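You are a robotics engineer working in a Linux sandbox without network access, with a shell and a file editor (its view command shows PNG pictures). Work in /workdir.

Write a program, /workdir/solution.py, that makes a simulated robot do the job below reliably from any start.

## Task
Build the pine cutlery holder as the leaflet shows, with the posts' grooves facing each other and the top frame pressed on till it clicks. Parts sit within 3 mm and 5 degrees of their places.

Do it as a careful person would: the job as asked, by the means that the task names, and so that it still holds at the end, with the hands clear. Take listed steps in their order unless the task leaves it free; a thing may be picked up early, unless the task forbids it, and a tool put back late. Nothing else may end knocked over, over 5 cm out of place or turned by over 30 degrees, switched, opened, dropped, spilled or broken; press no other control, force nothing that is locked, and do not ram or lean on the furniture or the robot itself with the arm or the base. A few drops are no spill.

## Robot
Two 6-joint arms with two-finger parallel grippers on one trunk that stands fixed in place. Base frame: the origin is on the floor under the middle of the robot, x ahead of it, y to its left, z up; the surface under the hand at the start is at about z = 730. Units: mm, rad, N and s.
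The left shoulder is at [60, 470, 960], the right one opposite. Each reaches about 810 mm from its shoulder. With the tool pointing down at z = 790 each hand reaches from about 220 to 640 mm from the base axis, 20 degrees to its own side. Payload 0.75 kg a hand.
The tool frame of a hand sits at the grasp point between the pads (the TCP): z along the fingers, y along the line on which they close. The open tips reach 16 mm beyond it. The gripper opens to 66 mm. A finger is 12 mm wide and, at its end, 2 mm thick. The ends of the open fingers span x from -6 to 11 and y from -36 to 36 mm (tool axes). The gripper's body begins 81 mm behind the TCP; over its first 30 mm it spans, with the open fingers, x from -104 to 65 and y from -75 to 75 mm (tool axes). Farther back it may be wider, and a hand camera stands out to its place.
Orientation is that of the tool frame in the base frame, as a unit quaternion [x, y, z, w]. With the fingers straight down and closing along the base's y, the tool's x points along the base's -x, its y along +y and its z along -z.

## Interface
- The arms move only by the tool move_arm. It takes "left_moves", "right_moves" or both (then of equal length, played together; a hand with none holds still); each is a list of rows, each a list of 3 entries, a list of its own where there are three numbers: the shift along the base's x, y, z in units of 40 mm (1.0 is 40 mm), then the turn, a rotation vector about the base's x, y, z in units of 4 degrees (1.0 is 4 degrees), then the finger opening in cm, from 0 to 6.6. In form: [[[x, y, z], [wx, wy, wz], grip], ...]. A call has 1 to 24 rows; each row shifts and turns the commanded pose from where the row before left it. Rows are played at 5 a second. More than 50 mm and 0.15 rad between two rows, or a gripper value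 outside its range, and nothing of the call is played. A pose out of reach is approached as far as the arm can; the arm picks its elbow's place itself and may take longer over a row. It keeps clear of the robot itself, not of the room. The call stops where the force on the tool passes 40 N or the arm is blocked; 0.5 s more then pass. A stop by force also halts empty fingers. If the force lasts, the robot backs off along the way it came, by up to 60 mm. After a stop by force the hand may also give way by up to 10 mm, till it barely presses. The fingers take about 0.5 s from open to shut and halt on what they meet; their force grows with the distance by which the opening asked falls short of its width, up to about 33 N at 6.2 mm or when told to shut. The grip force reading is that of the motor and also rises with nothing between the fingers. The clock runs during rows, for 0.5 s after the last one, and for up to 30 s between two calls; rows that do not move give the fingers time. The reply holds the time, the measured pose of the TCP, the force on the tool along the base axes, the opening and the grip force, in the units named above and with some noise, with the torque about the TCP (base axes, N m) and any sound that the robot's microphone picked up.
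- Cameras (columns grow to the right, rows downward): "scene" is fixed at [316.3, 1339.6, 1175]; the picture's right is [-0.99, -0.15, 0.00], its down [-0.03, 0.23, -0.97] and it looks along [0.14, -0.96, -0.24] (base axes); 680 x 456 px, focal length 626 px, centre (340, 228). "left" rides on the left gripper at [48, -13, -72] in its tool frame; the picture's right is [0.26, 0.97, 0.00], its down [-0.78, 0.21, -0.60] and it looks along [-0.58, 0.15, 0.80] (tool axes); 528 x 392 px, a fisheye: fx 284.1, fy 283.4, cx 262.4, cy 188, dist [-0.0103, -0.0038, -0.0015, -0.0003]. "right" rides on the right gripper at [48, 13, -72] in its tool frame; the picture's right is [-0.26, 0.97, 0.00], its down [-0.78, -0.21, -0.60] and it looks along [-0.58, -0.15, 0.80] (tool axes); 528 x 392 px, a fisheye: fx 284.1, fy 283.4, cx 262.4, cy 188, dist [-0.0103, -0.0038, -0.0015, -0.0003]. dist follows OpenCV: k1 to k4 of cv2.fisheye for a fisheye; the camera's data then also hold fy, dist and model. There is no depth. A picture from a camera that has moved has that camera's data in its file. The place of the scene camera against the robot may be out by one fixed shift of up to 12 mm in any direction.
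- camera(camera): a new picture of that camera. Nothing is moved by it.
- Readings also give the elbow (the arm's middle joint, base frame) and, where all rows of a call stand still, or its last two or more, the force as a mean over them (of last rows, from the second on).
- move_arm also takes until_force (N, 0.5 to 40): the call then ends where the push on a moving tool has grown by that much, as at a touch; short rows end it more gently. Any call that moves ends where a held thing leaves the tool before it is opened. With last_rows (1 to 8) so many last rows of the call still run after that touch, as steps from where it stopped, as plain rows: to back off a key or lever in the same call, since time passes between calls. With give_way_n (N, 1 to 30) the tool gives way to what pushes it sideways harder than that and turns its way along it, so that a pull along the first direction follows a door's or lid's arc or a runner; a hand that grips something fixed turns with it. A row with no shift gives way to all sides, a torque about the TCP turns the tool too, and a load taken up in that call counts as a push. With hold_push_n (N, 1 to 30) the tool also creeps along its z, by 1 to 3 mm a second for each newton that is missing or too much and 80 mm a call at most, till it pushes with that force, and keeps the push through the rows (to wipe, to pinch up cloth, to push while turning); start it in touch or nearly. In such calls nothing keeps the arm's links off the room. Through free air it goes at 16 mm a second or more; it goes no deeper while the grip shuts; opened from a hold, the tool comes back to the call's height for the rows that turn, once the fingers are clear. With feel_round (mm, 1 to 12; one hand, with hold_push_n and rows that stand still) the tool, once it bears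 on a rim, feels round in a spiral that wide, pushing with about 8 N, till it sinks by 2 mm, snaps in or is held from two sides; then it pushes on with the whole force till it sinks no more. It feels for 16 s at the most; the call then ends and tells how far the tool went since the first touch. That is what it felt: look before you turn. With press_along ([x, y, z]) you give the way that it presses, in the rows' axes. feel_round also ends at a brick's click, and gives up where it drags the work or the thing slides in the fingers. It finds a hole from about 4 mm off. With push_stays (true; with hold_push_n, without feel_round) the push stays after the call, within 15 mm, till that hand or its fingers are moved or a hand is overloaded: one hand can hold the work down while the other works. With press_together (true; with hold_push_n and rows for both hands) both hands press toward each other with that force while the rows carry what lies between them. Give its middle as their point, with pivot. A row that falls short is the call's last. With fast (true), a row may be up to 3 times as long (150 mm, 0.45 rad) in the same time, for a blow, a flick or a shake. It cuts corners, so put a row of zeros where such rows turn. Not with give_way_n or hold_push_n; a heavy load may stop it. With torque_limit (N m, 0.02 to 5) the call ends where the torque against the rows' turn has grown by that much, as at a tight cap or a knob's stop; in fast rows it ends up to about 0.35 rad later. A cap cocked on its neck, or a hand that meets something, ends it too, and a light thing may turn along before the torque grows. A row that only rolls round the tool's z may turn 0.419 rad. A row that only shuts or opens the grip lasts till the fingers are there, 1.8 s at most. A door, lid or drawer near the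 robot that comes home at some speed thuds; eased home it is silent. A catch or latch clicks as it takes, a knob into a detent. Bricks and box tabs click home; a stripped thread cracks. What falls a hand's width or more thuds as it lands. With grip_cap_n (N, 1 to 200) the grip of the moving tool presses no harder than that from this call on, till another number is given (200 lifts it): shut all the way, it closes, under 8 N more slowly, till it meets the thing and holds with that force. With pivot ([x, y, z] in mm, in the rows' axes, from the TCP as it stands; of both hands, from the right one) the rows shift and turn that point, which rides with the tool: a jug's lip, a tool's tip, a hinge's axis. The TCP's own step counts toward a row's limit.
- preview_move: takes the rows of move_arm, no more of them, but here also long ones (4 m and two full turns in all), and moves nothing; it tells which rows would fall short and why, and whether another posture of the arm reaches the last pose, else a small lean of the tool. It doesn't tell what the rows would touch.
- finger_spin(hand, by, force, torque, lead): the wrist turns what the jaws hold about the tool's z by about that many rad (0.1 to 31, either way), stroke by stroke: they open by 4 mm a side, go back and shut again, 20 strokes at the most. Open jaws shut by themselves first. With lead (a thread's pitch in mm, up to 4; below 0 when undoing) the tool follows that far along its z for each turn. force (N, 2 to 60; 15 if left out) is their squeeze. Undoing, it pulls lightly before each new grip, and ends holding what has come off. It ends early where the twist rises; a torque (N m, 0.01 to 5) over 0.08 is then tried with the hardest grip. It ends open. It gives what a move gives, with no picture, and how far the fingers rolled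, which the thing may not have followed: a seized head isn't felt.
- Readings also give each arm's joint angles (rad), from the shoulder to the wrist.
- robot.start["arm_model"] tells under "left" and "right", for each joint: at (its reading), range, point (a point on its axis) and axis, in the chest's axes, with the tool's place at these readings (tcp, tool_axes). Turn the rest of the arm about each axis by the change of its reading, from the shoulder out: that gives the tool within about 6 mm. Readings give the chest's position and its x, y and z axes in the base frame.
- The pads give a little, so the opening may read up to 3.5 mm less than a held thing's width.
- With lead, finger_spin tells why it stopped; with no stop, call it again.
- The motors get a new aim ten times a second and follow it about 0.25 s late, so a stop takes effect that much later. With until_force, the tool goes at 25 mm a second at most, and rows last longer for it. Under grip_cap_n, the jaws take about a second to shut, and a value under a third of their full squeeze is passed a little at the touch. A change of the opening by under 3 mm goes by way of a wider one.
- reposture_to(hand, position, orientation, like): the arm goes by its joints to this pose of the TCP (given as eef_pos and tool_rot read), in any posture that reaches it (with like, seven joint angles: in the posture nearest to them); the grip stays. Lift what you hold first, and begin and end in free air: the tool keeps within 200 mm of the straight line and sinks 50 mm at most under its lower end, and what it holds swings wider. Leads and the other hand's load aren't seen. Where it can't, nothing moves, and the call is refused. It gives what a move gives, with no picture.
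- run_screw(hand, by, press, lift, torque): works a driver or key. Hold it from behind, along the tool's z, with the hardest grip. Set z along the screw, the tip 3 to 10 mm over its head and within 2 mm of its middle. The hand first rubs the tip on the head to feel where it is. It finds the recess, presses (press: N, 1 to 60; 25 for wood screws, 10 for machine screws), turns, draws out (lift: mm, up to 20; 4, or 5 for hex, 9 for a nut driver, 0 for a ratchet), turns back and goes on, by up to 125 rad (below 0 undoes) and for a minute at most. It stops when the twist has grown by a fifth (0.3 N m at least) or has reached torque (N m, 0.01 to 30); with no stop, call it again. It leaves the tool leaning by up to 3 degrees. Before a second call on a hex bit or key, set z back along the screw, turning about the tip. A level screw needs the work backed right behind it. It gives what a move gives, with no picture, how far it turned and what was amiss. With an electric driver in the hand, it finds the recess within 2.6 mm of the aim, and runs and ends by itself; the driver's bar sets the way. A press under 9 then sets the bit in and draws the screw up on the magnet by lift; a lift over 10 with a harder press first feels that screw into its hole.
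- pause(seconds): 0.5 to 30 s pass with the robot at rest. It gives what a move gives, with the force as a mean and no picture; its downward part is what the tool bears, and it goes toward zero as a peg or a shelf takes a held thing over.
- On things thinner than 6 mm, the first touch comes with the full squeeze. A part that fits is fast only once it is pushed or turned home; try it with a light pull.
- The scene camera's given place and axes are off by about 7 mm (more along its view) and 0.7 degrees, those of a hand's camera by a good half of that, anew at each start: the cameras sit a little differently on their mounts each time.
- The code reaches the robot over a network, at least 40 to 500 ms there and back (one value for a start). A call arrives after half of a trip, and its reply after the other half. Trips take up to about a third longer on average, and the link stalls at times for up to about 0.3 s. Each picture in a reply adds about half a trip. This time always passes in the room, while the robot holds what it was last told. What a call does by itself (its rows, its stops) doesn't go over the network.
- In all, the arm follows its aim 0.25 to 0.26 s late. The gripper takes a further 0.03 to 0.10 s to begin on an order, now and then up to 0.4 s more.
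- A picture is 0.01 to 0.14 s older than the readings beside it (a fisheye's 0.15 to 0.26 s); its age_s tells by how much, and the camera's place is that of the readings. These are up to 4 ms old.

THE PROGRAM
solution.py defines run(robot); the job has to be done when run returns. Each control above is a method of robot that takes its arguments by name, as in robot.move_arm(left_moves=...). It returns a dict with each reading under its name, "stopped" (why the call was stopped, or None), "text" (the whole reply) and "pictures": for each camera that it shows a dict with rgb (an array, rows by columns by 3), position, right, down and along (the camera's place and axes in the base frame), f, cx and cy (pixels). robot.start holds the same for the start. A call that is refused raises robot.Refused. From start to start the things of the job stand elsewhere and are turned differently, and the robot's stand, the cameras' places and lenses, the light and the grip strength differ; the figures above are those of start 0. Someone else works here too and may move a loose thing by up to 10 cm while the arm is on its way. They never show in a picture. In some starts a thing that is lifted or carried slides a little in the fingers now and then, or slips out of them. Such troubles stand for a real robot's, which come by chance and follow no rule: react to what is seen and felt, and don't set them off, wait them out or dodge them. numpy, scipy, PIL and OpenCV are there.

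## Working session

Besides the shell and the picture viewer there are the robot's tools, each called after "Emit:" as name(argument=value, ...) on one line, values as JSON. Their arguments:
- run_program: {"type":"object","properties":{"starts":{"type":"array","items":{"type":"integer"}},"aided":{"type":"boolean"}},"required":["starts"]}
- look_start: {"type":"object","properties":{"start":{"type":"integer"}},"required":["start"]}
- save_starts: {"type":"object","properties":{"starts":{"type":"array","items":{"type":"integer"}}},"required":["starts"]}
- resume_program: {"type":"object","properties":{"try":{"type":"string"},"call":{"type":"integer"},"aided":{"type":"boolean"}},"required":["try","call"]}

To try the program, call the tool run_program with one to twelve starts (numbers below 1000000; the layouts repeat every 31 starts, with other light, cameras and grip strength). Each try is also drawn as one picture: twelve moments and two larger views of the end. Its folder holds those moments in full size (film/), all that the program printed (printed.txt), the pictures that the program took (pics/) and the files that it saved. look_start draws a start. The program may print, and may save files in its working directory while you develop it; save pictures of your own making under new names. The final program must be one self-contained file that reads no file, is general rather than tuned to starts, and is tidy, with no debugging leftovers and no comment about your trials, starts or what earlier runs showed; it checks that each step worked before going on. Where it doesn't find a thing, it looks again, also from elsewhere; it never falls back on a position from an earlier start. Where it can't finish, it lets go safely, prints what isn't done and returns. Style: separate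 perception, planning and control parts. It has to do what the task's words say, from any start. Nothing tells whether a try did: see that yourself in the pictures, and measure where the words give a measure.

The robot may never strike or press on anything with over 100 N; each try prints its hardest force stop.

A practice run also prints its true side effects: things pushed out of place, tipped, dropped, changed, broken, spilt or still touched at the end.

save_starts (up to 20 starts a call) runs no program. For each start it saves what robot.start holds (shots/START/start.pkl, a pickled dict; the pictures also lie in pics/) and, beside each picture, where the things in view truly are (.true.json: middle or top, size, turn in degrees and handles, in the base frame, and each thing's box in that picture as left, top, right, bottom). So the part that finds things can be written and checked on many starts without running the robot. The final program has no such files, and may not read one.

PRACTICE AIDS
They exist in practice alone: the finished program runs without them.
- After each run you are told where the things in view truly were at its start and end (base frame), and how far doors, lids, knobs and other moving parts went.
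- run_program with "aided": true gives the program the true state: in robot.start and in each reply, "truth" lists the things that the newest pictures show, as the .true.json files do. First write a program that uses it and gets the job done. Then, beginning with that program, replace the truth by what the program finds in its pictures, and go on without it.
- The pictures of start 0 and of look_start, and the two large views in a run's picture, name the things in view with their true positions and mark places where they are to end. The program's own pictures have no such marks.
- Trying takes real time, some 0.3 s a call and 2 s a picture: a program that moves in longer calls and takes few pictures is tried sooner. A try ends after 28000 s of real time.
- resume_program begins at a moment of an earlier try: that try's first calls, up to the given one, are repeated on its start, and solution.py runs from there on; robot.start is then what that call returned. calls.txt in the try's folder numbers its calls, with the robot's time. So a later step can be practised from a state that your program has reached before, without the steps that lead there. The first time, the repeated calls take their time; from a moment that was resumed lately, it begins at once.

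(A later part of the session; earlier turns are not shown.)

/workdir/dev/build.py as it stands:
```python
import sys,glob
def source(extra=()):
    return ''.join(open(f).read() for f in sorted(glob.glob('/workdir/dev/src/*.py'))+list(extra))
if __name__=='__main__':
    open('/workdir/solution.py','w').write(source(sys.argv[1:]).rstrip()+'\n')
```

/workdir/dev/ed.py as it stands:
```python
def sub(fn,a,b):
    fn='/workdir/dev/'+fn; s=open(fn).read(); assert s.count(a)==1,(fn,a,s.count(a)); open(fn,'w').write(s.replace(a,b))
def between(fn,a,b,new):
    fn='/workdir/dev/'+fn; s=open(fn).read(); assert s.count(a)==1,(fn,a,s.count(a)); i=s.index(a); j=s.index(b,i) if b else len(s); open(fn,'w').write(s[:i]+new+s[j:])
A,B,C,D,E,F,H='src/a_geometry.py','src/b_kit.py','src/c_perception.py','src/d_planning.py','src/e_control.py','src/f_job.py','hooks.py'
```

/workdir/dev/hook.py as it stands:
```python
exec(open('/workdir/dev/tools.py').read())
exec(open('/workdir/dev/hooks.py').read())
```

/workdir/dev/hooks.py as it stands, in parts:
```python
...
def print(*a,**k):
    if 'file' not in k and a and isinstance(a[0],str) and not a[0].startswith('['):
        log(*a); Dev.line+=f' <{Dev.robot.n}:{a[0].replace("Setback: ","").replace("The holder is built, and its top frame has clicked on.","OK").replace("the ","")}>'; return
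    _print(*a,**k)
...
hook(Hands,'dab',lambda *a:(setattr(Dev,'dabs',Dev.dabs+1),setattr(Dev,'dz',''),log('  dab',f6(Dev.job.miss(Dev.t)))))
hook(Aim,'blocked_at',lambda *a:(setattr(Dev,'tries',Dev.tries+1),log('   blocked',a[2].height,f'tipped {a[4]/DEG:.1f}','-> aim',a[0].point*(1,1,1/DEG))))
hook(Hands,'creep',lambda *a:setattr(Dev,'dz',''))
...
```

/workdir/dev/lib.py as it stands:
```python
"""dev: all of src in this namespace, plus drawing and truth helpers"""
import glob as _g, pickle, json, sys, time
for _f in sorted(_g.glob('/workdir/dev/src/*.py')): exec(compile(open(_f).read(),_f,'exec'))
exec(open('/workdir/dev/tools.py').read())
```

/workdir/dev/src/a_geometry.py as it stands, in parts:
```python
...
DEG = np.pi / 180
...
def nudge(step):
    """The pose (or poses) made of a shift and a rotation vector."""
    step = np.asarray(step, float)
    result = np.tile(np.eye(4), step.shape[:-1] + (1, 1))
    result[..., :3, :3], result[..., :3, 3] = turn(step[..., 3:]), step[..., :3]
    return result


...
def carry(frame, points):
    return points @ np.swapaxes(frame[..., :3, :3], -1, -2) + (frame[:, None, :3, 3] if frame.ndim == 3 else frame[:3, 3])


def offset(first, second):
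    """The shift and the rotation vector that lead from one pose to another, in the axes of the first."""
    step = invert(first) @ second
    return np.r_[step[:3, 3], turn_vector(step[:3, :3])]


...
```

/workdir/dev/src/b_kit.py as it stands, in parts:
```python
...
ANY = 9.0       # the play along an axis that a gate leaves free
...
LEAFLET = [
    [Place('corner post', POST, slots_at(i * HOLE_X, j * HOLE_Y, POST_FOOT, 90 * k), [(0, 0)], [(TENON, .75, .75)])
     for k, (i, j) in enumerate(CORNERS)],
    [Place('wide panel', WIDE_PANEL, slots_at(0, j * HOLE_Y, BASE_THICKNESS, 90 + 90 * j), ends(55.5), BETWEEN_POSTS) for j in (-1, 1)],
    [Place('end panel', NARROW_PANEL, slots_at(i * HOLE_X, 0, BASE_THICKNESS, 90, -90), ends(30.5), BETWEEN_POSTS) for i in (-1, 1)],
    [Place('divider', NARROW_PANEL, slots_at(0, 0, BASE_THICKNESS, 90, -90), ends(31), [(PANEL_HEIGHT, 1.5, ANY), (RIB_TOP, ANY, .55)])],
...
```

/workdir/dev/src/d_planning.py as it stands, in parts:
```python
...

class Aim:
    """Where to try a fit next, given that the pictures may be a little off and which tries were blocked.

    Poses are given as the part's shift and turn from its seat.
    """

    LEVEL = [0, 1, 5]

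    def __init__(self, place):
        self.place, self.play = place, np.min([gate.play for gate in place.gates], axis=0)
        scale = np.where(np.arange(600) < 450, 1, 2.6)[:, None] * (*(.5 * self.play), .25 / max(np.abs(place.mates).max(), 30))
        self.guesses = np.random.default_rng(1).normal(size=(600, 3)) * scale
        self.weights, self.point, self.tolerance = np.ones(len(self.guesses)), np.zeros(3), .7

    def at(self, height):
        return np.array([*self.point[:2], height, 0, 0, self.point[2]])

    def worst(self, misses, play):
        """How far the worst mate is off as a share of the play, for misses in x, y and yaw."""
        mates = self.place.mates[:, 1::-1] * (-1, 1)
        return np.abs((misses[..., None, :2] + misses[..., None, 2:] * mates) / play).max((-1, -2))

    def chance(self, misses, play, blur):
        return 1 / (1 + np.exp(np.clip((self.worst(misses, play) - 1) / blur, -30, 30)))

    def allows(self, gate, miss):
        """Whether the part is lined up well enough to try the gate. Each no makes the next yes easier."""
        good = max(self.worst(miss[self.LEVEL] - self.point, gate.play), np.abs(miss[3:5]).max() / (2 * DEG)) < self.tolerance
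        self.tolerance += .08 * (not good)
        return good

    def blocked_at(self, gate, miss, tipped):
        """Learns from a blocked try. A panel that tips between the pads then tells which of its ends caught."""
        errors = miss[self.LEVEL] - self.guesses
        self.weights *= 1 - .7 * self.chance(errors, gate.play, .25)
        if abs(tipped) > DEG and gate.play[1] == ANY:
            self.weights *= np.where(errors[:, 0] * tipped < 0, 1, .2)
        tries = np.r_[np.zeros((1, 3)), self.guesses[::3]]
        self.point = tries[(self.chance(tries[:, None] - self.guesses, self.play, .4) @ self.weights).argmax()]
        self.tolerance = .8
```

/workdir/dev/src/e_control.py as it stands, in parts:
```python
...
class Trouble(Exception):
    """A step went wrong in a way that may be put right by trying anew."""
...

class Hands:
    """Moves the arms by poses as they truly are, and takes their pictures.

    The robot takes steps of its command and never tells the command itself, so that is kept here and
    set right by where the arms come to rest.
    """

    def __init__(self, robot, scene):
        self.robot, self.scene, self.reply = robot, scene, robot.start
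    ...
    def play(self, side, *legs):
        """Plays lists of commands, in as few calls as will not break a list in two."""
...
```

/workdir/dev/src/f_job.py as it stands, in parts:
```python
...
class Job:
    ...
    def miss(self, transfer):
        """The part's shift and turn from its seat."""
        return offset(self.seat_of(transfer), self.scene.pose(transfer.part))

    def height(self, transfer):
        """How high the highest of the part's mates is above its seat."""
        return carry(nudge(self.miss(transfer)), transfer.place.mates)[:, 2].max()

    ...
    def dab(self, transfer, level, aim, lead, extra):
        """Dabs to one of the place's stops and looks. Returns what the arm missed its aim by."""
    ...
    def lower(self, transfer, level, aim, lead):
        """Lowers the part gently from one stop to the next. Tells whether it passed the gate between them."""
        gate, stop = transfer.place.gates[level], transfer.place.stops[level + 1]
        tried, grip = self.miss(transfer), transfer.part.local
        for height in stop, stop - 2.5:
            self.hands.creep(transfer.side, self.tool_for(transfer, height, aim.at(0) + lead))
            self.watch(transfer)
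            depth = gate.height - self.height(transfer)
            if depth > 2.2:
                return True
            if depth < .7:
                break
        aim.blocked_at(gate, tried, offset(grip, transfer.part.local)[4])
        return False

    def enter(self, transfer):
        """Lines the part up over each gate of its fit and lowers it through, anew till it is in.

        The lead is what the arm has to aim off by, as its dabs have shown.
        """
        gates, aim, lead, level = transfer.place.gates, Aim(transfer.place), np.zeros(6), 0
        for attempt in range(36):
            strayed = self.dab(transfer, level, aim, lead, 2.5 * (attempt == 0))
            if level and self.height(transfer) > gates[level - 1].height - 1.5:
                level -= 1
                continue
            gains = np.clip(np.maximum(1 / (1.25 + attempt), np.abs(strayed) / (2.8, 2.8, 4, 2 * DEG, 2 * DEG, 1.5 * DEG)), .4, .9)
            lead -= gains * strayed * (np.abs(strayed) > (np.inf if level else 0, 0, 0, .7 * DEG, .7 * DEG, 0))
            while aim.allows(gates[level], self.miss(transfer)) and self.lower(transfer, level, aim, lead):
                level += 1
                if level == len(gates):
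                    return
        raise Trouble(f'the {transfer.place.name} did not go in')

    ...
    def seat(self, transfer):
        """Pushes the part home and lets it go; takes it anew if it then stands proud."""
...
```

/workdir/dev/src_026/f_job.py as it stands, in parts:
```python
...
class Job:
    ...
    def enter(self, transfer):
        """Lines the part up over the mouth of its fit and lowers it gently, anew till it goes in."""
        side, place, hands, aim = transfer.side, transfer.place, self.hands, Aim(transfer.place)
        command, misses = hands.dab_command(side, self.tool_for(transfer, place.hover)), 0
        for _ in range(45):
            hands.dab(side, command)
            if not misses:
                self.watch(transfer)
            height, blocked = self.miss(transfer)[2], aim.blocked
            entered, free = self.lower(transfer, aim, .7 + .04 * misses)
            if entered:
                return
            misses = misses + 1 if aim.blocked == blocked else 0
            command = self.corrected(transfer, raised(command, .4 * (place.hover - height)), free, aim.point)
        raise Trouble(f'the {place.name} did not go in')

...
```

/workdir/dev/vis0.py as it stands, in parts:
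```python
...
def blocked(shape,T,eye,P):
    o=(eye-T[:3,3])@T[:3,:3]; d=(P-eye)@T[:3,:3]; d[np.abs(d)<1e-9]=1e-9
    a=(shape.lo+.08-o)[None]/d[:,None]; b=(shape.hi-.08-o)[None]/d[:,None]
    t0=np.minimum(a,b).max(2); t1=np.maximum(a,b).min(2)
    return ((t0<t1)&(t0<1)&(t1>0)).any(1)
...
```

```bash
cd /workdir; awk '/== wide panel/{n++} n==2' runs/030_start171/detail.txt | cut -c1-190 | sed 's/| read[^|]*//; s/ t[0-9]*\]/]/' | grep -v "\]   dab [-0-9]" | head -125
```

```text
[277] == wide panel left part 6 lean 30 at [30.  0. 80.] slot [  0. -37.] cost 10.2 tip [-5.2  0.   3. ]
[279] look pick ov8 True part 6:94/0.87/0.88 post board:34/1.00/0.99 p0
[281] look pick ov8 True part 6:107/0.87/0.81 post board:14/1.00/0.99 p0
[282] shut 5.2 32.8
[284] look pick held -1.05 0.11 1.48 0.13 -1.31 0.33 part 6:69/0.87/0.79 p4,p12
[286]   carry_over  h 115.8 seen 0.38 -1.15 115.55 -0.36 -0.31 -0.70 | held -1.45 0.30 2.46 -0.25 -1.14 0.45 | F [ 8. -8.  0.] 0.83 0.88 b5,p0,p10
[288]   carry_over  h 103.6 seen 0.91 0.96 103.46 0.50 -0.15 -0.23 | held -1.31 0.24 2.51 0.07 -0.93 0.41 | F [ 8. -9.  0.] 0.74 0.88 b1,p0,p10
[290]   dab  h 106.5 seen 0.59 0.10 106.07 -0.26 0.45 0.24 | held -1.41 0.33 2.62 -0.15 -0.99 0.42 | F [ 1. -1.  4.] 0.81 0.88 b1,p0,p10
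[292]   lower  h 91.6 seen 1.11 -0.47 91.57 -0.11 -0.06 -0.06 | held -1.20 0.38 2.75 -0.22 -0.50 0.25 | F [-2.  0.  3.] 0.78 0.87 b1,p0,p10
[294]   dab  h 91.7 seen 0.09 1.99 91.47 0.55 0.26 -0.62 | held -1.05 0.08 2.50 0.50 -0.45 0.73 | F [ 1. -1.  4.] 0.82 0.89 b1,p0,p10
[296]   dab  h 91.5 seen 2.78 -0.81 90.23 0.03 -1.34 -0.06 | held -0.46 0.16 2.76 0.40 1.18 0.59 | F [ 1. -2.  2.] 0.79 0.87 b1,p0,p10
[298]   dab  h 92.7 seen -0.16 -1.08 92.03 -0.69 -0.65 0.38 | held -1.43 0.32 3.37 -0.28 2.22 0.51 | F [ 1. -0.  2.] 0.85 0.87 b1,p0,p10
[300]   dab  h 90.9 seen 0.23 0.13 90.54 0.15 0.33 -0.05 | held -1.48 0.36 3.53 -0.27 2.28 0.45 | F [ 0. -0.  2.] 0.83 0.88 b1,p0,p10
[302]   lower  h 90.8 seen -2.43 -0.96 89.87 0.05 0.93 0.04 | held -1.46 0.36 3.61 -0.22 2.43 0.40 | F [ 2. -3.  6.] 0.83 0.86 b1,p0,p10
[302]    blocked 88.0 tipped -0.1 -> aim [ 0.2  -0.04 -0.02]
[304]   dab  h 92.2 seen -0.01 -0.55 91.89 -0.14 0.29 0.04 | held -1.47 0.38 3.64 -0.21 2.46 0.37 | F [ 1. -2.  2.] 0.83 0.87 b1,p0,p10
[306]   dab  h 91.7 seen -0.13 -0.73 91.47 -0.04 0.20 -0.17 | held -1.43 0.39 3.69 -0.21 2.56 0.35 | F [-0. -1.  3.] 0.83 0.86 b1,p0,p10
[308]   dab  h 90.3 seen 0.42 0.01 90.27 -0.04 -0.04 0.01 | held -1.35 0.41 3.72 -0.23 2.70 0.31 | F [ 2. -1.  1.] 0.83 0.88 b1,p0,p10
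[310]   lower  h 90.1 seen -2.16 -0.72 89.55 -0.11 0.58 0.07 | held -1.33 0.41 3.74 -0.19 2.77 0.26 | F [ 1. -4.  6.] 0.80 0.87 b1,p0,p10
[310]    blocked 88.0 tipped -0.1 -> aim [ 0.2  -0.04 -0.02]
[312]   dab  h 92.5 seen -0.03 0.33 92.24 -0.01 0.27 0.14 | held -1.29 0.42 3.75 -0.20 2.84 0.23 | F [-0.  0.  2.] 0.80 0.88 b1,p0,p10
[314]   dab  h 91.7 seen 0.29 -0.73 91.62 0.07 0.11 0.07 | held -1.10 0.43 3.72 -0.17 3.13 0.12 | F [-1. -2.  3.] 0.81 0.87 b1,p0,p10
[316]   dab  h 91.2 seen 0.13 1.62 90.95 0.35 0.23 0.11 | held -1.02 0.31 3.63 0.17 3.12 0.13 | F [-1. -1.  2.] 0.74 0.87 b1,p0,p10
[318]   dab  h 91.4 seen 0.49 0.04 91.39 -0.08 0.05 0.03 | held -0.83 0.42 3.66 -0.08 3.43 0.02 | F [1. 0. 2.] 0.85 0.88 b1,p0,p10
[320]   lower  h 90.1 seen -1.91 -0.55 89.46 -0.15 0.62 -0.12 | held -0.81 0.44 3.68 -0.14 3.54 -0.02 | F [-1. -0.  4.] 0.83 0.88 b1,p0,p10
[320]    blocked 88.0 tipped -0.1 -> aim [ 0.22 -0.14  0.06]
[322]   dab  h 91.6 seen -0.33 -0.42 91.12 -0.10 0.46 -0.07 | held -0.82 0.44 3.69 -0.15 3.55 -0.03 | F [-0. -0.  2.] 0.83 0.87 b1,p0,p10
[324]   lower  h 91.9 seen -3.66 -1.27 90.58 -0.23 1.39 -0.04 | held -0.87 0.43 3.65 -0.13 3.46 -0.02 | F [ 3. -5.  7.] 0.82 0.85 b1,p0,p10
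[324]    blocked 88.0 tipped 0.1 -> aim [-0.26  0.19 -0.23]
[326]   dab  h 91.9 seen -0.83 -0.18 91.45 0.10 0.50 -0.10 | held -0.88 0.45 3.64 -0.18 3.43 -0.02 | F [ 0. -1.  2.] 0.81 0.88 b1,p0,p10
[328]   dab  h 90.6 seen -0.42 -0.22 90.33 0.17 0.25 -0.18 | held -0.89 0.44 3.66 -0.19 3.42 -0.01 | F [0. 0. 3.] 0.82 0.87 b1,p0,p10
[330]   lower  h 92.1 seen -4.65 -0.87 90.38 -0.05 1.76 -0.14 | held -1.32 0.40 3.58 -0.15 2.67 0.16 | F [ 3. -4.  7.] 0.81 0.86 b1,p0,p10
[330]    blocked 88.0 tipped 0.8 -> aim [ 0.02  0.27 -0.25]
[332]   dab  h 91.8 seen -0.59 0.06 91.59 -0.19 0.26 -0.28 | held -1.40 0.38 3.63 -0.17 2.69 0.27 | F [-0. -0.  3.] 0.81 0.88 b1,p0,p10
[334]   lower  h 90.7 seen -3.82 -0.53 89.66 -0.34 1.03 -0.27 | held -1.63 0.39 3.88 -0.17 2.63 0.42 | F [ 3. -4.  7.] 0.87 0.87 b1,p0,p10
[334]    blocked 88.0 tipped 0.1 -> aim [0.26 0.02 0.32]
[336]   dab  h 91.2 seen 1.04 -0.15 90.88 -0.03 0.31 0.33 | held -1.66 0.40 3.93 -0.17 2.69 0.42 | F [ 1. -2.  3.] 0.84 0.86 b1,p0,p10
[338]   lower  h 90.9 seen -2.28 -1.15 90.02 -0.18 0.91 0.30 | held -1.69 0.39 3.89 -0.16 2.62 0.43 | F [-1.  0.  7.] 0.85 0.87 b1,p0,p10
[338]    blocked 88.0 tipped 0.1 -> aim [-0.28  0.46 -0.3 ]
[340]   dab  h 91.8 seen -1.02 -0.32 91.42 -0.13 0.38 -0.42 | held -1.67 0.40 3.92 -0.22 2.72 0.44 | F [ 1. -1.  3.] 0.86 0.86 b1,p0,p10
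[342]   dab  h 90.4 seen -0.36 0.47 90.11 0.16 0.31 -0.10 | held -1.64 0.38 3.93 -0.13 2.74 0.43 | F [ 2. -1.  2.] 0.80 0.88 b1,p0,p10
[344]   lower  h 90.5 seen -2.89 -0.20 89.61 -0.04 0.90 -0.14 | held -1.61 0.41 3.95 -0.21 2.83 0.41 | F [ 2. -3.  7.] 0.85 0.86 b1,p0,p10
[344]    blocked 88.0 tipped -0.1 -> aim [-0.3   0.46 -0.49]
[346]   dab  h 91.5 seen 0.68 1.67 91.50 0.63 -0.02 -0.70 | held -1.03 0.23 3.51 0.40 3.32 0.38 | F [ 0. -0.  3.] 0.83 0.85 b1,p0,p10
[348]   dab  h 91.0 seen -1.05 0.13 90.54 0.02 0.48 -0.51 | held -1.02 0.19 3.50 0.38 3.33 0.43 | F [ 1. -0.  4.] 0.85 0.87 b1,p0,p10
[350]   lower  h 91.6 seen -4.12 -0.56 90.07 -0.07 1.61 -0.53 | held -1.33 0.19 3.57 0.38 2.78 0.52 | F [-0. -0.  6.] 0.85 0.86 b1,p0,p10
[350]    blocked 88.0 tipped 0.5 -> aim [ 0.65 -0.08  0.45]
[352]   dab  h 92.8 seen -0.21 -0.39 92.41 0.07 0.38 0.29 | held -1.37 0.20 3.52 0.37 2.72 0.53 | F [-0.  0.  2.] 0.82 0.85 b1,p0,p10
[354]   dab  h 90.5 seen 0.41 0.47 90.39 0.16 0.17 0.38 | held -1.34 0.14 3.45 0.41 2.78 0.58 | F [ 0. -1.  2.] 0.87 0.86 b1,p0,p10
[356]   dab  h 91.6 seen -0.75 0.21 91.27 -0.01 0.29 0.16 | held -1.35 0.14 3.41 0.38 2.73 0.60 | F [ 0. -1.  3.] 0.86 0.87 b1,p0,p10
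[358]   dab  h 91.9 seen -0.41 -0.55 91.76 0.14 0.10 0.47 | held -1.35 0.14 3.39 0.36 2.71 0.61 | F [ 0. -0.  2.] 0.84 0.85 b1,p0,p10
[360]   lower  h 92.3 seen -3.37 -1.43 90.91 -0.16 1.40 0.18 | held -1.33 0.14 3.32 0.40 2.23 0.60 | F [ 1. -1.  5.] 0.87 0.81 b1,p0,p10
[360]    blocked 88.0 tipped 0.5 -> aim [0.03 0.38 0.46]
[362]   dab  h 91.2 seen 0.23 -0.22 90.95 0.23 0.31 1.13 | held -1.21 0.14 3.27 0.37 2.26 0.57 | F [-0. -1.  4.] 0.86 0.84 b1,p0,p10
[364]   dab  h 91.1 seen -0.05 0.26 90.88 0.02 0.21 0.58 | held -1.12 0.15 3.27 0.34 2.24 0.53 | F [ 0. -0.  2.] 0.82 0.85 b1,p0,p10
[366]   lower  h 90.7 seen -2.80 -0.55 89.75 -0.13 0.97 0.50 | held -1.10 0.17 3.28 0.28 2.29 0.46 | F [ 2. -2.  6.] 0.84 0.80 b1,p0,p10
[366]    blocked 88.0 tipped -0.0 -> aim [-0.09 -0.72 -0.46]
[368]   dab  h 91.3 seen -1.76 -1.36 90.73 0.08 0.63 -0.36 | held -1.24 0.14 3.27 0.33 2.09 0.50 | F [ 2. -1.  3.] 0.86 0.86 b1,p0,p10
[370]   dab  h 91.0 seen 0.09 0.17 90.85 0.28 0.12 -0.56 | held -1.10 0.14 3.24 0.31 2.22 0.48 | F [ 0. -1.  2.] 0.87 0.88 b1,p0,p10
[372]   dab  h 92.3 seen 2.99 -2.26 89.36 -0.46 -3.07 0.17 | held -1.15 0.31 4.25 -0.26 5.65 0.31 | F [ 0. -2.  2.] 0.83 0.86 b1,p0,p10
[374]   dab  h 91.1 seen -0.69 -0.23 90.96 0.10 0.19 -0.34 | held -1.12 0.35 4.32 -0.26 5.79 0.25 | F [-0. -1.  2.] 0.80 0.87 b1,p0,p10
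[376]   dab  h 90.2 seen -0.31 -0.60 90.03 0.15 0.21 -0.29 | held -1.16 0.35 4.34 -0.24 5.72 0.24 | F [ 0. -1.  1.] 0.80 0.87 b1,p0,p10
[378]   lower  h 85.6 seen -0.69 -0.66 85.35 0.08 0.25 -0.27 | held -1.17 0.36 4.38 -0.25 5.75 0.24 | F [ 0. -1.  2.] 0.83 0.88 b1,p0,p10
[380]   push_home dz -8.0 h 77.3 seen 0.35 -0.41 77.14 0.07 0.21 -0.19 | held -1.19 0.38 4.46 -0.26 5.80 0.23 | F [ 1. -1.  2.] 0.83 0.87 b3,p0,p10
[382]   push_home dz -14.0 h 64.7 seen -1.71 -0.62 64.09 0.07 0.59 -0.23 | held -1.44 0.40 4.43 -0.32 5.34 0.30 | F [ 1. -2.  3.] 0.87 0.89 b3,p0,p10
[384]   push_home dz -20.0 h 45.1 seen -2.66 -0.64 44.36 -0.13 0.72 -0.27 | held -1.42 0.40 4.46 -0.24 5.27 0.29 | F [ 0. -1.  2.] 0.81 0.90 b3,p0,p10
[386]   push_home dz -20.0 h 27.8 seen -1.58 -0.19 27.00 -0.38 0.84 -0.70 | held -1.34 0.25 4.55 -0.19 5.50 0.45 | F [ 2. -2.  3.] 0.89 0.83 b3,p0,p10
[388]   push_home dz -20.0 h 7.8 seen -2.56 -0.24 6.82 -0.26 1.00 -0.55 | held -1.23 0.21 4.61 -0.40 5.45 0.44 | F [ 1. -2.  3.] 0.81 0.81 b3,p0,p10
[390]   push_home dz -11.3 h 1.8 seen -4.40 -0.05 0.55 -0.28 1.29 -0.17 | held -1.29 0.15 4.52 -0.31 5.50 0.35 | F [ 1. -0.  8.] 0.92 0.84 b3,p0
[392]   push_home dz -5.3 h 0.2 seen -1.88 -2.82 -0.73 -1.57 -0.97 0.87 | held -0.98 0.76 4.63 -1.82 8.22 0.07 | F [-0.  2. 12.] 0.99 0.86 b3,p0,p10
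[396] look release ov13 True part 6:92/0.81/0.80 base:8/1.00/0.49 b0 proud -0.1
[396] fitted wide panel dabs 32 blocked 11 final 0.00 0.00 0.00 0.00 0.00 0.00 part 6:86/0.80/0.84
[396] == end panel right part 7 lean 0 at [ 9.  0. 78.] slot [62.  0.] cost 0.1 tip [0. 0. 0.]
[401] look pick ov13 True part 7:45/0.89/0.99 panel board:18/1.00/1.00 p0
[403] look pick ov13 True part 7:45/0.79/0.79 panel board:11/1.00/1.00 p0
[404] shut 4.7 32.7
[406] look pick held -0.23 -0.15 0.25 -0.01 0.08 -0.00 part 7:35/0.93/0.91 p4
[409]   carry_over  h 123.5 seen -5.69 -1.77 123.24 -0.30 0.53 -0.67 | held -0.22 -0.23 0.40 0.06 0.13 -0.01 | F [4. 6. 2.] 0.97 0.85 b5,p0
[411]   carry_over  h 100.7 seen 1.91 1.48 100.49 0.47 -0.35 0.24 | held -0.27 -0.25 0.47 0.12 0.17 -0.04 | F [-1. -1. -2.] 0.96 0.91 b1,p0
[413]   dab  h 105.1 seen 0.21 -0.76 104.97 -0.06 0.23 0.05 | held -0.24 -0.25 0.51 0.15 0.19 -0.02 | F [1. 0. 2.] 0.98 0.90 b1,p0
[415]   lower  h 91.2 seen 0.27 -0.66 90.99 -0.04 0.37 -0.08 | held -0.29 -0.27 0.53 0.18 0.07 -0.01 | F [1. 0. 2.] 0.92 0.91 b1,p0
[417]   dab  h 91.9 seen -0.17 -0.07 91.91 -0.03 0.06 0.27 | held -0.27 -0.28 0.57 0.20 0.17 0.01 | F [ 0. -0.  3.] 0.94 0.92 b1,p0
[419]   lower  h 84.8 seen -0.08 -0.10 84.69 0.07 0.18 0.20 | held -0.31 -0.30 0.58 0.23 0.06 0.02 | F [1. 1. 3.] 0.99 0.91 b1,p0
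[421]   push_home dz -8.0 h 76.0 seen 0.33 0.54 75.92 0.12 0.19 -0.22 | held -0.31 -0.31 0.57 0.23 0.02 0.04 | F [1. 1. 2.] 0.93 0.90 b3,p0
[423]   push_home dz -14.0 h 63.5 seen -0.04 -0.29 63.31 0.01 0.30 0.26 | held -0.29 -0.32 0.55 0.25 -0.03 0.08 | F [-0.  0.  3.] 0.97 0.92 b3,p0
[425]   push_home dz -20.0 h 43.4 seen 0.21 0.16 43.26 0.09 0.32 -0.04 | held -0.30 -0.32 0.52 0.24 -0.05 0.13 | F [-0.  0.  2.] 0.95 0.91 b3,p0
[427]   push_home dz -20.0 h 22.1 seen -0.20 0.76 21.80 0.06 0.48 -0.99 | held -0.30 -0.32 0.51 0.23 -0.01 0.14 | F [1. 1. 2.] 0.83 0.92 b3,p0
[429]   push_home dz -20.0 h 2.5 seen -0.56 0.38 2.20 -0.15 0.65 -1.08 | held -0.30 -0.25 0.53 0.09 -0.00 0.10 | F [-0. -0.  3.] 0.44 0.91 b3,p0
[431]   push_home dz -6.0 h 0.9 seen -0.73 -0.44 0.49 -0.30 0.69 -0.72 | held -0.30 -0.13 0.57 0.06 0.01 0.07 | F [0. 0. 8.] 0.33 0.89 b3,p0
[433]   push_home dz -4.0 h 1.0 seen -1.67 -1.50 0.46 -0.67 0.98 0.11 | held -0.29 0.00 0.64 0.10 0.01 0.06 | F [ 3.  2. 12.] 0.35 0.90 b3,p0
[437] look release ov14 True part 7:34/0.94/0.95 base:43/0.92/0.93 b0 proud 0.3
[437] fitted end panel dabs 2 blocked 0 final 0.00 0.00 0.00 0.00 0.00 0.00 part 7:24/0.18/0.90
[437] == end panel right part 8 lean -5 at [-1.  0. 77.] slot [-62.   0.] cost 0.1 tip [0. 0. 0.]
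[440] look pick ov15 True part 8:45/0.98/0.97 panel board:19/1.00/0.94 p0
[442] look pick ov15 True part 8:45/0.94/0.89 panel board:15/1.00/1.00 p0
[443] shut 4.5 33.2
[445] look pick held 0.44 -0.19 0.92 0.19 0.28 0.08 part 8:38/0.89/0.89 p4,p12
[448]   carry_over  h 122.9 seen -2.12 -0.86 122.85 0.26 0.11 -0.61 | held 0.36 -0.29 0.95 0.19 0.39 0.07 | F [1. 1. 1.] 0.87 0.84 b5,p0,p10
[450]   carry_over  h 103.3 seen -0.11 1.43 103.18 0.10 0.25 0.18 | held 0.31 -0.31 1.02 0.17 0.33 0.04 | F [1. 1. 1.] 0.90 0.80 b1,p0,p10
[452]   dab  h 102.1 seen -0.61 -0.29 102.06 -0.14 0.08 -0.10 | held 0.32 -0.32 1.06 0.16 0.35 0.03 | F [1. 0. 3.] 0.89 0.84 b1,p0,p10
[454]   lower  h 91.7 seen -0.27 0.31 91.62 -0.10 0.08 -0.02 | held 0.30 -0.34 1.10 0.18 0.38 0.03 | F [0. 0. 2.] 0.91 0.81 b1,p0
[456]   lower  h 83.7 seen -0.02 0.65 83.71 -0.03 -0.07 -0.11 | held 0.31 -0.35 1.13 0.17 0.39 0.03 | F [-1. -1.  3.] 0.91 0.82 b1,p0
[458]   push_home dz -8.0 h 77.0 seen -0.52 -0.17 76.95 -0.08 0.12 0.02 | held 0.32 -0.34 1.14 0.18 0.33 0.03 | F [1. 1. 2.] 0.91 0.84 b3,p0
[460]   push_home dz -14.0 h 63.0 seen -0.42 0.60 62.67 0.01 0.65 -0.14 | held 0.61 -0.37 1.15 0.18 -0.20 0.01 | F [1. 0. 3.] 0.92 0.79 b3,p0,p10
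[462]   push_home dz -20.0 h 43.6 seen -0.71 0.60 43.24 0.08 0.72 -0.43 | held 0.40 -0.37 1.19 0.17 -0.22 0.02 | F [1. 1. 2.] 0.87 0.83 b3,p0,p10
[464]   push_home dz -20.0 h 23.0 seen -0.83 0.43 22.56 0.15 0.83 -0.36 | held 0.35 -0.39 1.22 0.16 -0.31 -0.06 | F [1. 0. 2.] 0.99 0.82 b3,p0
[466]   push_home dz -20.0 h 3.9 seen -1.35 0.52 3.35 0.10 0.99 -0.33 | held 0.20 -0.37 1.25 0.16 -0.32 -0.08 | F [1. 1. 3.] 0.90 0.72 b3,p0,p10
[468]   push_home dz -7.4 h 0.6 seen -2.09 0.04 -0.20 -0.00 1.45 -0.19 | held -0.10 -0.31 1.25 0.18 -0.66 -0.13 | F [ 0. -0. 10.] 0.91 0.71 b3,p0
[472] look release ov16 True part 8:42/0.88/0.93 base:15/0.90/0.87 b0 proud -0.0
[472] fitted end panel dabs 1 blocked 0 final 0.00 0.00 0.00 0.00 0.00 0.00 part 8:39/0.70/0.86
[472] == divider right part 9 lean -5 at [-1.  0. 77.] slot [0. 0.] cost 0.1 tip [0. 0. 0.]
[475] look pick ov16 True part 9:41/0.95/0.98 panel board:25/1.00/0.88 p0
[477] look pick ov16 True part 9:45/0.90/0.88 panel board:10/1.00/1.00 p0
[478] shut 4.6 32.6
[480] look pick held -0.10 -0.19 0.25 0.40 0.12 0.07 part 9:38/0.93/0.98 p4
[483]   carry_over  h 113.6 seen 2.26 0.73 113.38 -0.38 -0.48 -0.62 | held 0.14 -0.30 0.46 0.10 0.66 0.04 | F [-4. -5. -1.] 0.86 0.85 b5,p0,p10
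[485]   carry_over  h 94.9 seen -1.12 2.07 94.71 0.02 0.33 -0.16 | held -0.14 -0.33 0.53 0.06 0.38 0.05 | F [-2. -4. -1.] 0.91 0.87 b1,p0
[487]   dab  h 93.4 seen 0.03 -0.95 93.34 -0.26 -0.10 0.01 | held -0.19 -0.35 0.58 0.04 0.39 0.05 | F [0. 0. 2.] 0.91 0.87 b1,p0
[489]   lower  h 80.7 seen 0.53 -0.34 80.67 -0.15 -0.11 -0.42 | held -0.20 -0.35 0.58 0.04 0.37 0.05 | F [0. 0. 1.] 0.92 0.87 b1,p0
[491]   dab  h 85.6 seen -0.63 -2.29 85.58 0.16 -0.05 0.21 | held -0.21 -0.36 0.68 0.37 0.38 0.07 | F [2. 2. 9.] 0.96 0.86 b1,p0
[493]   dab  h 77.7 seen -0.66 -0.07 77.60 -0.24 -0.12 -0.21 | held -0.20 -0.34 0.60 0.15 0.37 0.05 | F [2. 1. 3.] 0.91 0.85 b1,p0
[495]   lower  h 73.6 seen -0.17 -0.25 73.56 -0.32 -0.08 -0.09 | held -0.19 -0.34 0.56 0.05 0.32 0.05 | F [-0.  1.  2.] 0.93 0.85 b1,p0
[497]   push_home dz -8.0 h 66.0 seen 0.42 -0.13 66.03 -0.32 -0.03 -0.36 | held -0.18 -0.34 0.55 0.02 0.28 0.04 | F [0. 1. 2.] 0.94 0.88 b3,p0
[499]   push_home dz -14.0 h 51.1 seen 0.30 -0.10 51.03 -0.37 0.18 -0.57 | held -0.17 -0.36 0.54 -0.01 0.07 0.03 | F [1. 1. 3.] 0.95 0.85 b3,p0
[501]   push_home dz -20.0 h 31.0 seen 0.19 -0.17 30.93 -0.19 0.08 -0.56 | held -0.10 -0.37 0.59 -0.03 0.19 0.01 | F [1. 1. 2.] 0.95 0.84 b3,p0
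```

```bash
cd /workdir; grep -n "locate\|Setback\|== top\|look pick" runs/030_start174/detail.txt | cut -c1-170 | sed -n '1,7p;$p' ; awk '/== top frame/{n++} n>=1' runs/030_start174/detail.txt | cut -c1-190 | head -20
```

```text
1:[5 t9] locate panel board True 508.84 -200.16 729.99 0.02 -0.01 -92.56 panel board:66/0.93/0.75
2:[8 t15] locate panel board True 509.08 -194.83 730.00 -0.01 -0.01 -93.07 panel board:80/0.96/0.80
3:[11 t19] locate top frame True 445.14 -247.04 738.39 0.75 0.28 5.07 top frame:220/0.92/0.75
4:[15 t30] locate post board True 504.50 395.02 730.00 0.01 0.00 -88.36 post board:69/1.00/0.95
5:[18 t36] locate post board True 508.11 366.68 730.06 -0.05 -0.02 -92.61 post board:79/0.78/1.00
6:[21 t42] locate base True 492.32 92.67 730.10 -0.01 0.00 8.01 base:145/0.92/0.98
10:[31 t69] locate base True 488.68 123.81 729.94 -0.01 0.03 -9.99 base:143/0.83/0.99
272:[501 t922] look pick held -0.62 0.08 1.11 -0.08 0.06 0.03 top frame:147/0.78/0.88 t4,t12
[473 t853] == top frame right top frame lean 30 at [ 0.  4. 25.] slot [0. 0.] cost 1.7 tip [0. 0. 0.]
[475 t860] look pick ov15 False top frame:146/0.24/0.46 top frame:146/0.24/0.46 t0,t6,t25
[475 t860] Setback: the top frame is not where it was.
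[481 t875] locate post board True 510.50 366.79 729.64 0.01 -0.01 -93.91 post board:89/0.93/1.00
[485 t884] locate panel board True 494.96 -187.44 730.08 0.03 -0.03 -89.92 panel board:87/0.99/0.85
[488 t889] locate top frame True 500.87 -267.85 737.31 1.05 0.16 5.51 top frame:186/0.91/0.88
[492 t900] locate base True 454.95 34.10 729.96 -0.02 0.03 -1.56 base:81/0.90/0.80
[492 t900] == top frame right top frame lean 25 at [ 0.  4. 24.] slot [0. 0.] cost 1.5 tip [0. 0. 0.]
[496 t914] look pick ov16 True top frame:147/0.81/0.96 top frame:147/0.81/0.96 t0
[498 t918] look pick ov16 True top frame:114/0.80/0.84 top frame:114/0.80/0.84 t0
[499 t920] shut 13.1 26.4
[501 t922] look pick held -0.62 0.08 1.11 -0.08 0.06 0.03 top frame:147/0.78/0.88 t4,t12
[503 t927]   carry_over  h 34.7 seen -1.70 -101.97 34.67 0.05 0.02 0.30 | read -1.7 -102.4 33.0 | held -0.60 0.06 1.11 -0.10 0.05 0.02 | F [-1. -2. -0.] 0.70 0.82 b5,t0,t10
[505 t931]   carry_over  h 36.1 seen -3.02 -3.92 35.23 1.30 -0.05 0.29 | read -2.9 -4.4 36.9 | held 0.69 0.25 3.43 -0.11 -1.14 -0.02 | F [ -9. -11.  -1.] 0.62 0.84 b1,t0,t10,t35,t35
[507 t935]   carry_over  h 11.2 seen -0.09 0.10 10.84 0.34 0.16 -0.16 | read 0.1 -0.2 11.6 | held 0.75 0.10 3.53 -0.05 -1.20 0.00 | F [ 7.  8. -0.] 0.68 0.82 b0,t0,t10,t35,t35
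[508 t940]   dab -1.14 -0.23 12.78 -0.51 0.16 -0.15
[509 t940]   dab  h 13.4 seen -1.14 -0.22 12.84 -0.48 0.22 -0.25 | read -1.1 -0.2 12.8 | held 0.76 0.05 3.50 -0.07 -1.24 0.00 | F [3. 3. 2.] 0.69 0.78 b0,t0,t10,t35,t35
[510 t944]   dab -0.82 0.36 9.26 -0.55 0.20 0.25
[511 t944]   dab  h 9.7 seen -0.80 0.28 9.14 -0.63 0.19 0.24 | read -0.8 0.4 9.3 | held 0.77 0.08 3.52 -0.07 -1.19 0.02 | F [4. 3. 2.] 0.73 0.74 b0,t0,t10
[513 t947]   lower  h 2.3 seen -0.62 -0.56 1.84 -0.36 0.18 0.20 | read -0.4 -0.7 1.9 | held 0.80 0.14 3.47 -0.02 -1.64 -0.00 | F [7. 6. 2.] 0.69 0.75 b0,t0,t10
```

```bash
cd /workdir; cat dev/pick.py | head -30; python dev/pick.py 030_171 300 302 330 376 378 390 -c 3 -s 1.2
```

```text
"""python dev/pick.py run n1 n2 ... [-c cols] [-s scale] [-r]: overlays (or raw pictures with -r) of these calls -> view/a.png"""
import sys,re,glob,cv2,numpy as np,pickle
sys.path.insert(0,'/workdir/dev')
from lib import *
a=sys.argv[1:]; opt=lambda k,d:(lambda i:(a.pop(i),float(a.pop(i)))[1])(a.index(k)) if k in a else d
cols=int(opt('-c',3)); sc=opt('-s',1.25); raw='-r' in a and not a.remove('-r')
ims=[]
for x in a:
    if '_' in x:
        run=glob.glob('/workdir/runs/'+x.replace('_','_start'))[0]; P=pictures_of(run.split('/')[-1]); ns=[p[0]+0 for p in P]
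        try: idx=pickle.load(open(run+'/ovidx.pkl','rb'))
        except Exception: idx=None
        continue
    n=int(x); k=min(range(len(P)),key=lambda k:abs(ns[k]+1-n))
    if raw: im=(255*(P[k][2]['rgb']/255.)**.6).astype(np.uint8); cv2.putText(im,str(n),(4,14),0,.5,(255,255,0),1)
    else:
        if idx: k=max(i for i,m in enumerate(idx) if m==n)
        s=cv2.imread(f'{run}/ov{k//12:02d}.jpg')[...,::-1]; r,c=divmod(k%12,4); im=s[r*392:r*392+392,c*528:c*528+528].copy()
    ims.append(im)
sheet(ims,min(cols,len(ims)),'/workdir/view/a.png',sc)
```

View /workdir/view/a.png

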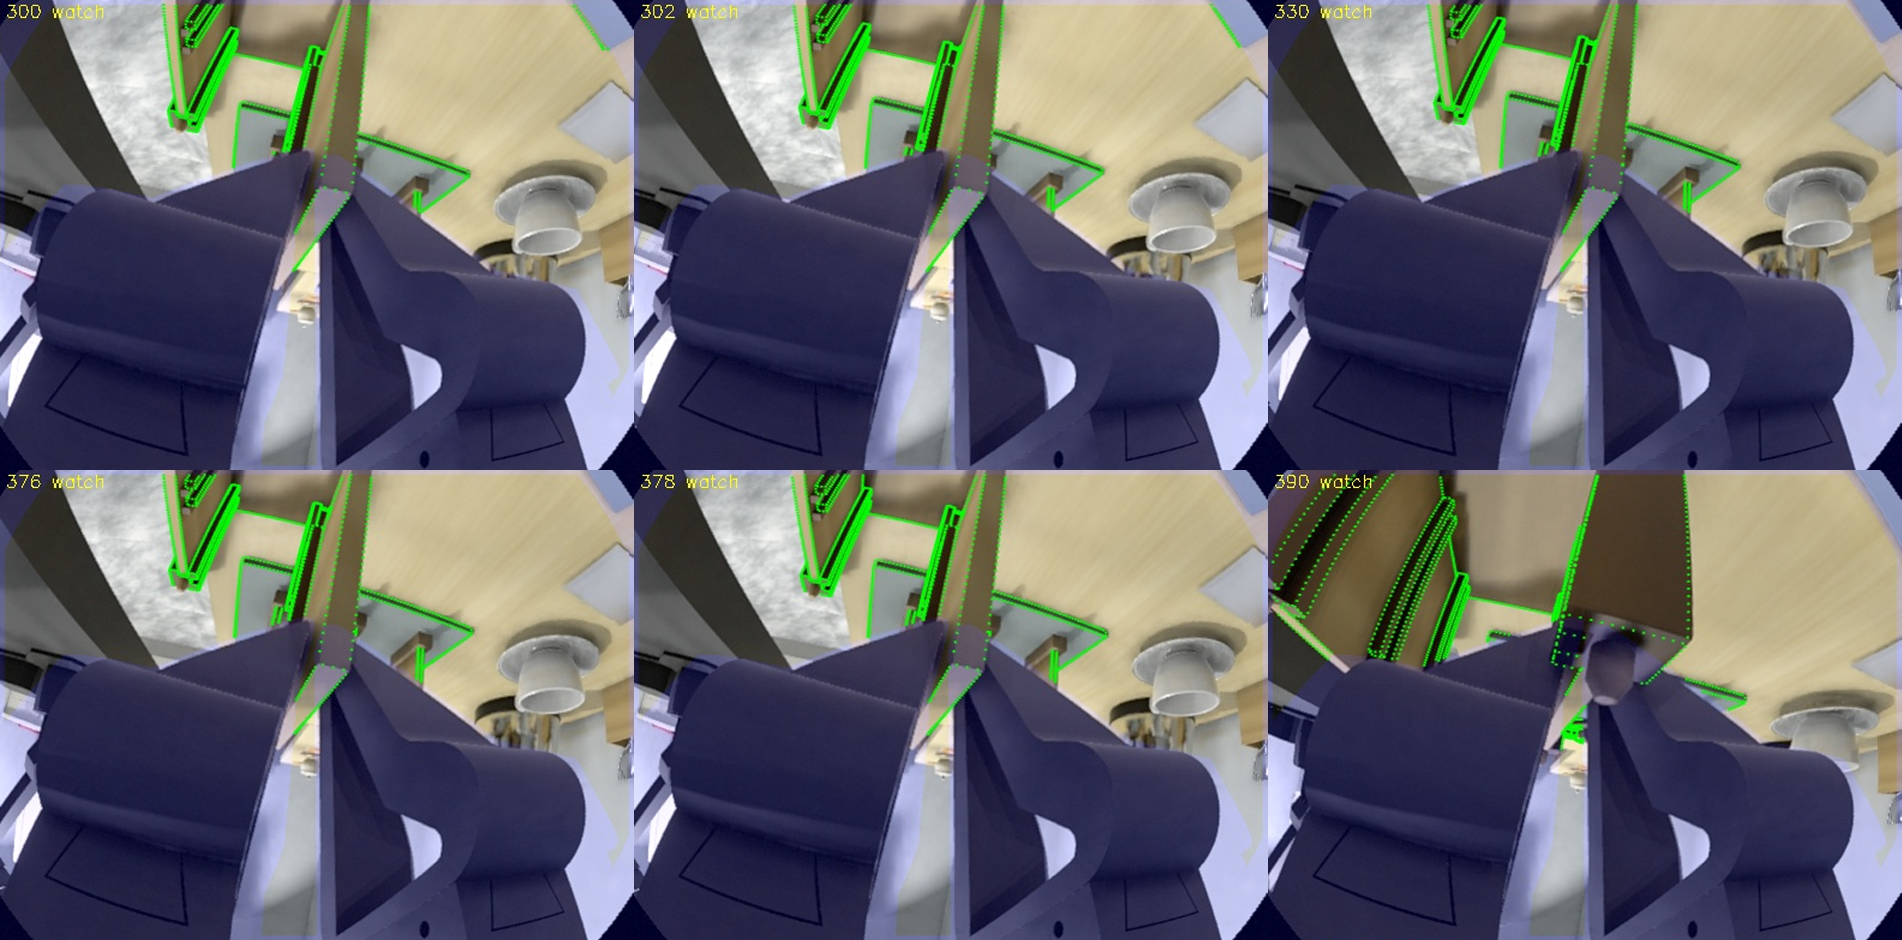

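```bash
cd /workdir/dev; python - <<'EOF'
from ed import *
between(D,"class Aim:",None,'''class Aim:
    """Where to try a fit next, given that the pictures may be a little off and which tries were blocked.

    A miss is the part's shift and turn from its seat. Guesses at the pictures' error are in x, y and yaw.
    """

    LEVEL = [0, 1, 5]

    def __init__(self, place):
        self.place, self.play = place, np.min([gate.play for gate in place.gates], axis=0)
        scale = np.repeat((1, 2.2, 4), (500, 330, 170))[:, None] * (*(.25 + .2 * self.play), .25 / max(np.abs(place.mates).max(), 30))
        self.guesses = np.random.default_rng(1).normal(size=scale.shape) * scale
        self.weights, self.point, self.tolerance = np.ones(len(scale)), np.zeros(3), .7

    def at(self, height):
        return np.array([*self.point[:2], height, 0, 0, self.point[2]])

    def shares(self, errors, play):
        """How far each mate is off as a share of the play."""
        mates = self.place.mates[:, 1::-1] * (-1, 1)
        return np.abs((errors[..., None, :2] + errors[..., None, 2:] * mates) / play).max(-1)

    @staticmethod
    def chance(shares, blur):
        return 1 / (1 + np.exp(np.clip((shares - 1) / blur, -30, 30)))

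    def allows(self, gate, miss):
        """Whether the part is lined up well enough to try the gate. Each no makes the next yes easier."""
        good = max(self.shares(miss[self.LEVEL] - self.point, gate.play).max(), np.abs(miss[3:5]).max() / (2 * DEG)) < self.tolerance
        self.tolerance += .08 * (not good)
        return good

    def blocked_at(self, gate, before, after):
        """Learns from a blocked try. The mate that caught is likely the one that came to rest nearest the gate."""
        errors = before[self.LEVEL] - self.guesses
        caught = np.exp(-np.abs(carry(nudge(after), self.place.mates)[:, 2] - gate.height) / .8) + 1e-6
        caught /= caught.sum()
        self.weights *= 1 - .85 * self.chance(self.shares(errors, gate.play), .3) @ caught
        if gate.play[1] == ANY:
            self.weights *= 1 + .6 * np.sign(errors[:, 0]) * (np.sign(self.place.mates[:, 0]) @ caught)
        tries = np.r_[np.zeros((1, 3)), self.guesses[::3]]
        chances = self.chance(self.shares(tries[:, None] - self.guesses, self.play).max(-1), .35)
        self.point, self.tolerance = tries[(chances @ self.weights).argmax()], .8
''')
sub(F,"tried, grip = self.miss(transfer), transfer.part.local","tried = self.miss(transfer)")
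sub(F,"aim.blocked_at(gate, tried, offset(grip, transfer.part.local)[4])","aim.blocked_at(gate, tried, self.miss(transfer))")
sub(H,"f'tipped {a[4]/DEG:.1f}'","'mates',carry(nudge(a[4]),a[0].place.mates)[:,2].round(1)")
EOF
cat > t40.py <<'EOF'
from lib import *
import inspect,re
src=open('/workdir/dev/src/d_planning.py').read(); src=src[src.index('class Aim:'):]
def variant(*subs):
    s=src
    for a,b in subs: assert a in s,a; s=s.replace(a,b)
    g=dict(globals()); exec(s,g); return g['Aim']
def sim(A,place,size,n=60,seed=0):
    rng=np.random.default_rng(seed); out=[]; gate=place.gates[-1]; L=max(np.abs(place.mates).max(),30); post=len(place.mates)==1
    for _ in range(n):
        b=rng.normal(size=3)*(size*post,size if post else size*.7,0 if post else size*.7/L); aim=A(place)
        for k in range(25):
            seen=aim.point+rng.normal(size=3)*(.25,.25,.1*DEG); true=seen-b+rng.normal(size=3)*(.25,.25,.07*DEG)
            sh=aim.shares(true,np.array((.65,.65)) if post else np.array((9,.52)))
            if sh.max()<1: break
            after=np.array([0,0,gate.height+rng.normal(0,.7),0,rng.normal(0,.6)/L,0])
            if not post and (sh>1).sum()==1:
                m=sh.argmax(); d=rng.choice([-1,1])*rng.uniform(0,3.5); after[2]+=d/2; after[4]+=d/2/L*(1 if m==1 else -1)
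            aim.blocked_at(gate,np.array([seen[0],seen[1],0,0,0,seen[2]]),after)
        out.append(k)
    return f'{np.mean(out):4.1f}/{np.percentile(out,90):2.0f}'
V={'new':[], 'old-ish':[('(1, 2.2, 4), (500, 330, 170)','(1, 2.6, 2.6), (750, 125, 125)'),('.85 *','.7 *'),('/ .8) + 1e-6','/ 80) + 1e-6')],'hard':[('.85 *','.95 *')],'wide':[('(500, 330, 170)','(330, 400, 270)')]}
for name in sys.argv[1:]:
    A=variant(*V[name]); print(f'{name:8}',' | '.join(' '.join(sim(A,p,s) for s in(.3,.6,1.1)) for p in(LEAFLET[0][0],LEAFLET[1][0])),flush=True)
EOF
(python t40.py new hard > /tmp/a.txt & python t40.py old-ish wide > /tmp/b.txt; wait); cat /tmp/a.txt /tmp/b.txt
```

```text
new       0.5/ 1  2.5/ 8  7.8/24 |  1.1/ 3  4.3/14 10.4/24
hard      0.7/ 1  2.7/ 5  8.2/23 |  1.1/ 3  5.0/17 13.9/24
old-ish   0.9/ 2  2.7/ 9  8.6/24 |  1.9/ 2  6.6/24 13.4/24
wide      0.6/ 1  2.2/ 7  6.6/22 |  1.1/ 2  3.8/10  8.6/24
```

```bash
cd /workdir/dev; python - <<'EOF'
from ed import *
sub(D,"(500, 330, 170)","(350, 400, 250)")
between(F,"        gates, aim, lead, level = transfer","            while aim.allows(",'''        place, aim, lead, level = transfer.place, Aim(transfer.place), np.zeros(6), 0
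        gates = place.gates
        for attempt in range(48):
            strayed = self.dab(transfer, level, aim, lead, 2.5 * (attempt == 0))
            if level and self.height(transfer) > place.stops[level] + 3:
                level -= 1
                continue
            lead -= correction(strayed, attempt, level > 0)
''')
sub(F,"        gates = place.gates\n","")
sub(F,"aim.allows(gates[level]","aim.allows(place.gates[level]")
sub(F,"if level == len(gates):","if level == len(place.gates):")
sub(F,"raise Trouble(f'the {transfer.place.name} did not go in')","raise Trouble(f'the {place.name} did not go in')")
sub(E,"class Hands:",'''def correction(miss, count, guided):
    """How much of a dab's miss (a shift and a turn) to make up for, after so many dabs before it.

    Small misses are partly chance and count less; tilts too small for the arm are left out. Within a
    gate the part is guided along its x, and a large miss is more likely a touch than the arm's.
    """
    if guided:
        most = np.array([0, 1, 2, DEG, DEG, .5 * DEG])
        miss = np.clip(miss, -most, most)
    gains = np.clip(np.maximum(1 / (1.25 + count), np.abs(miss) / (2.8, 2.8, 4, 2 * DEG, 2 * DEG, 1.5 * DEG)), .4, .9)
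    return gains * miss * (np.abs(miss) > (0, 0, 0, .7 * DEG, .7 * DEG, 0))


class Hands:''')
EOF
python build.py hook.py; python -c "
for l in (2,3,4,9,10,11,12,15,18,20,22,25,26,27,28,29,30): print(l, l+31*6, end='; ')"
```

```text
2 188; 3 189; 4 190; 9 195; 10 196; 11 197; 12 198; 15 201; 18 204; 20 206; 22 208; 25 211; 26 212; 27 213; 28 214; 29 215; 30 216; 
```

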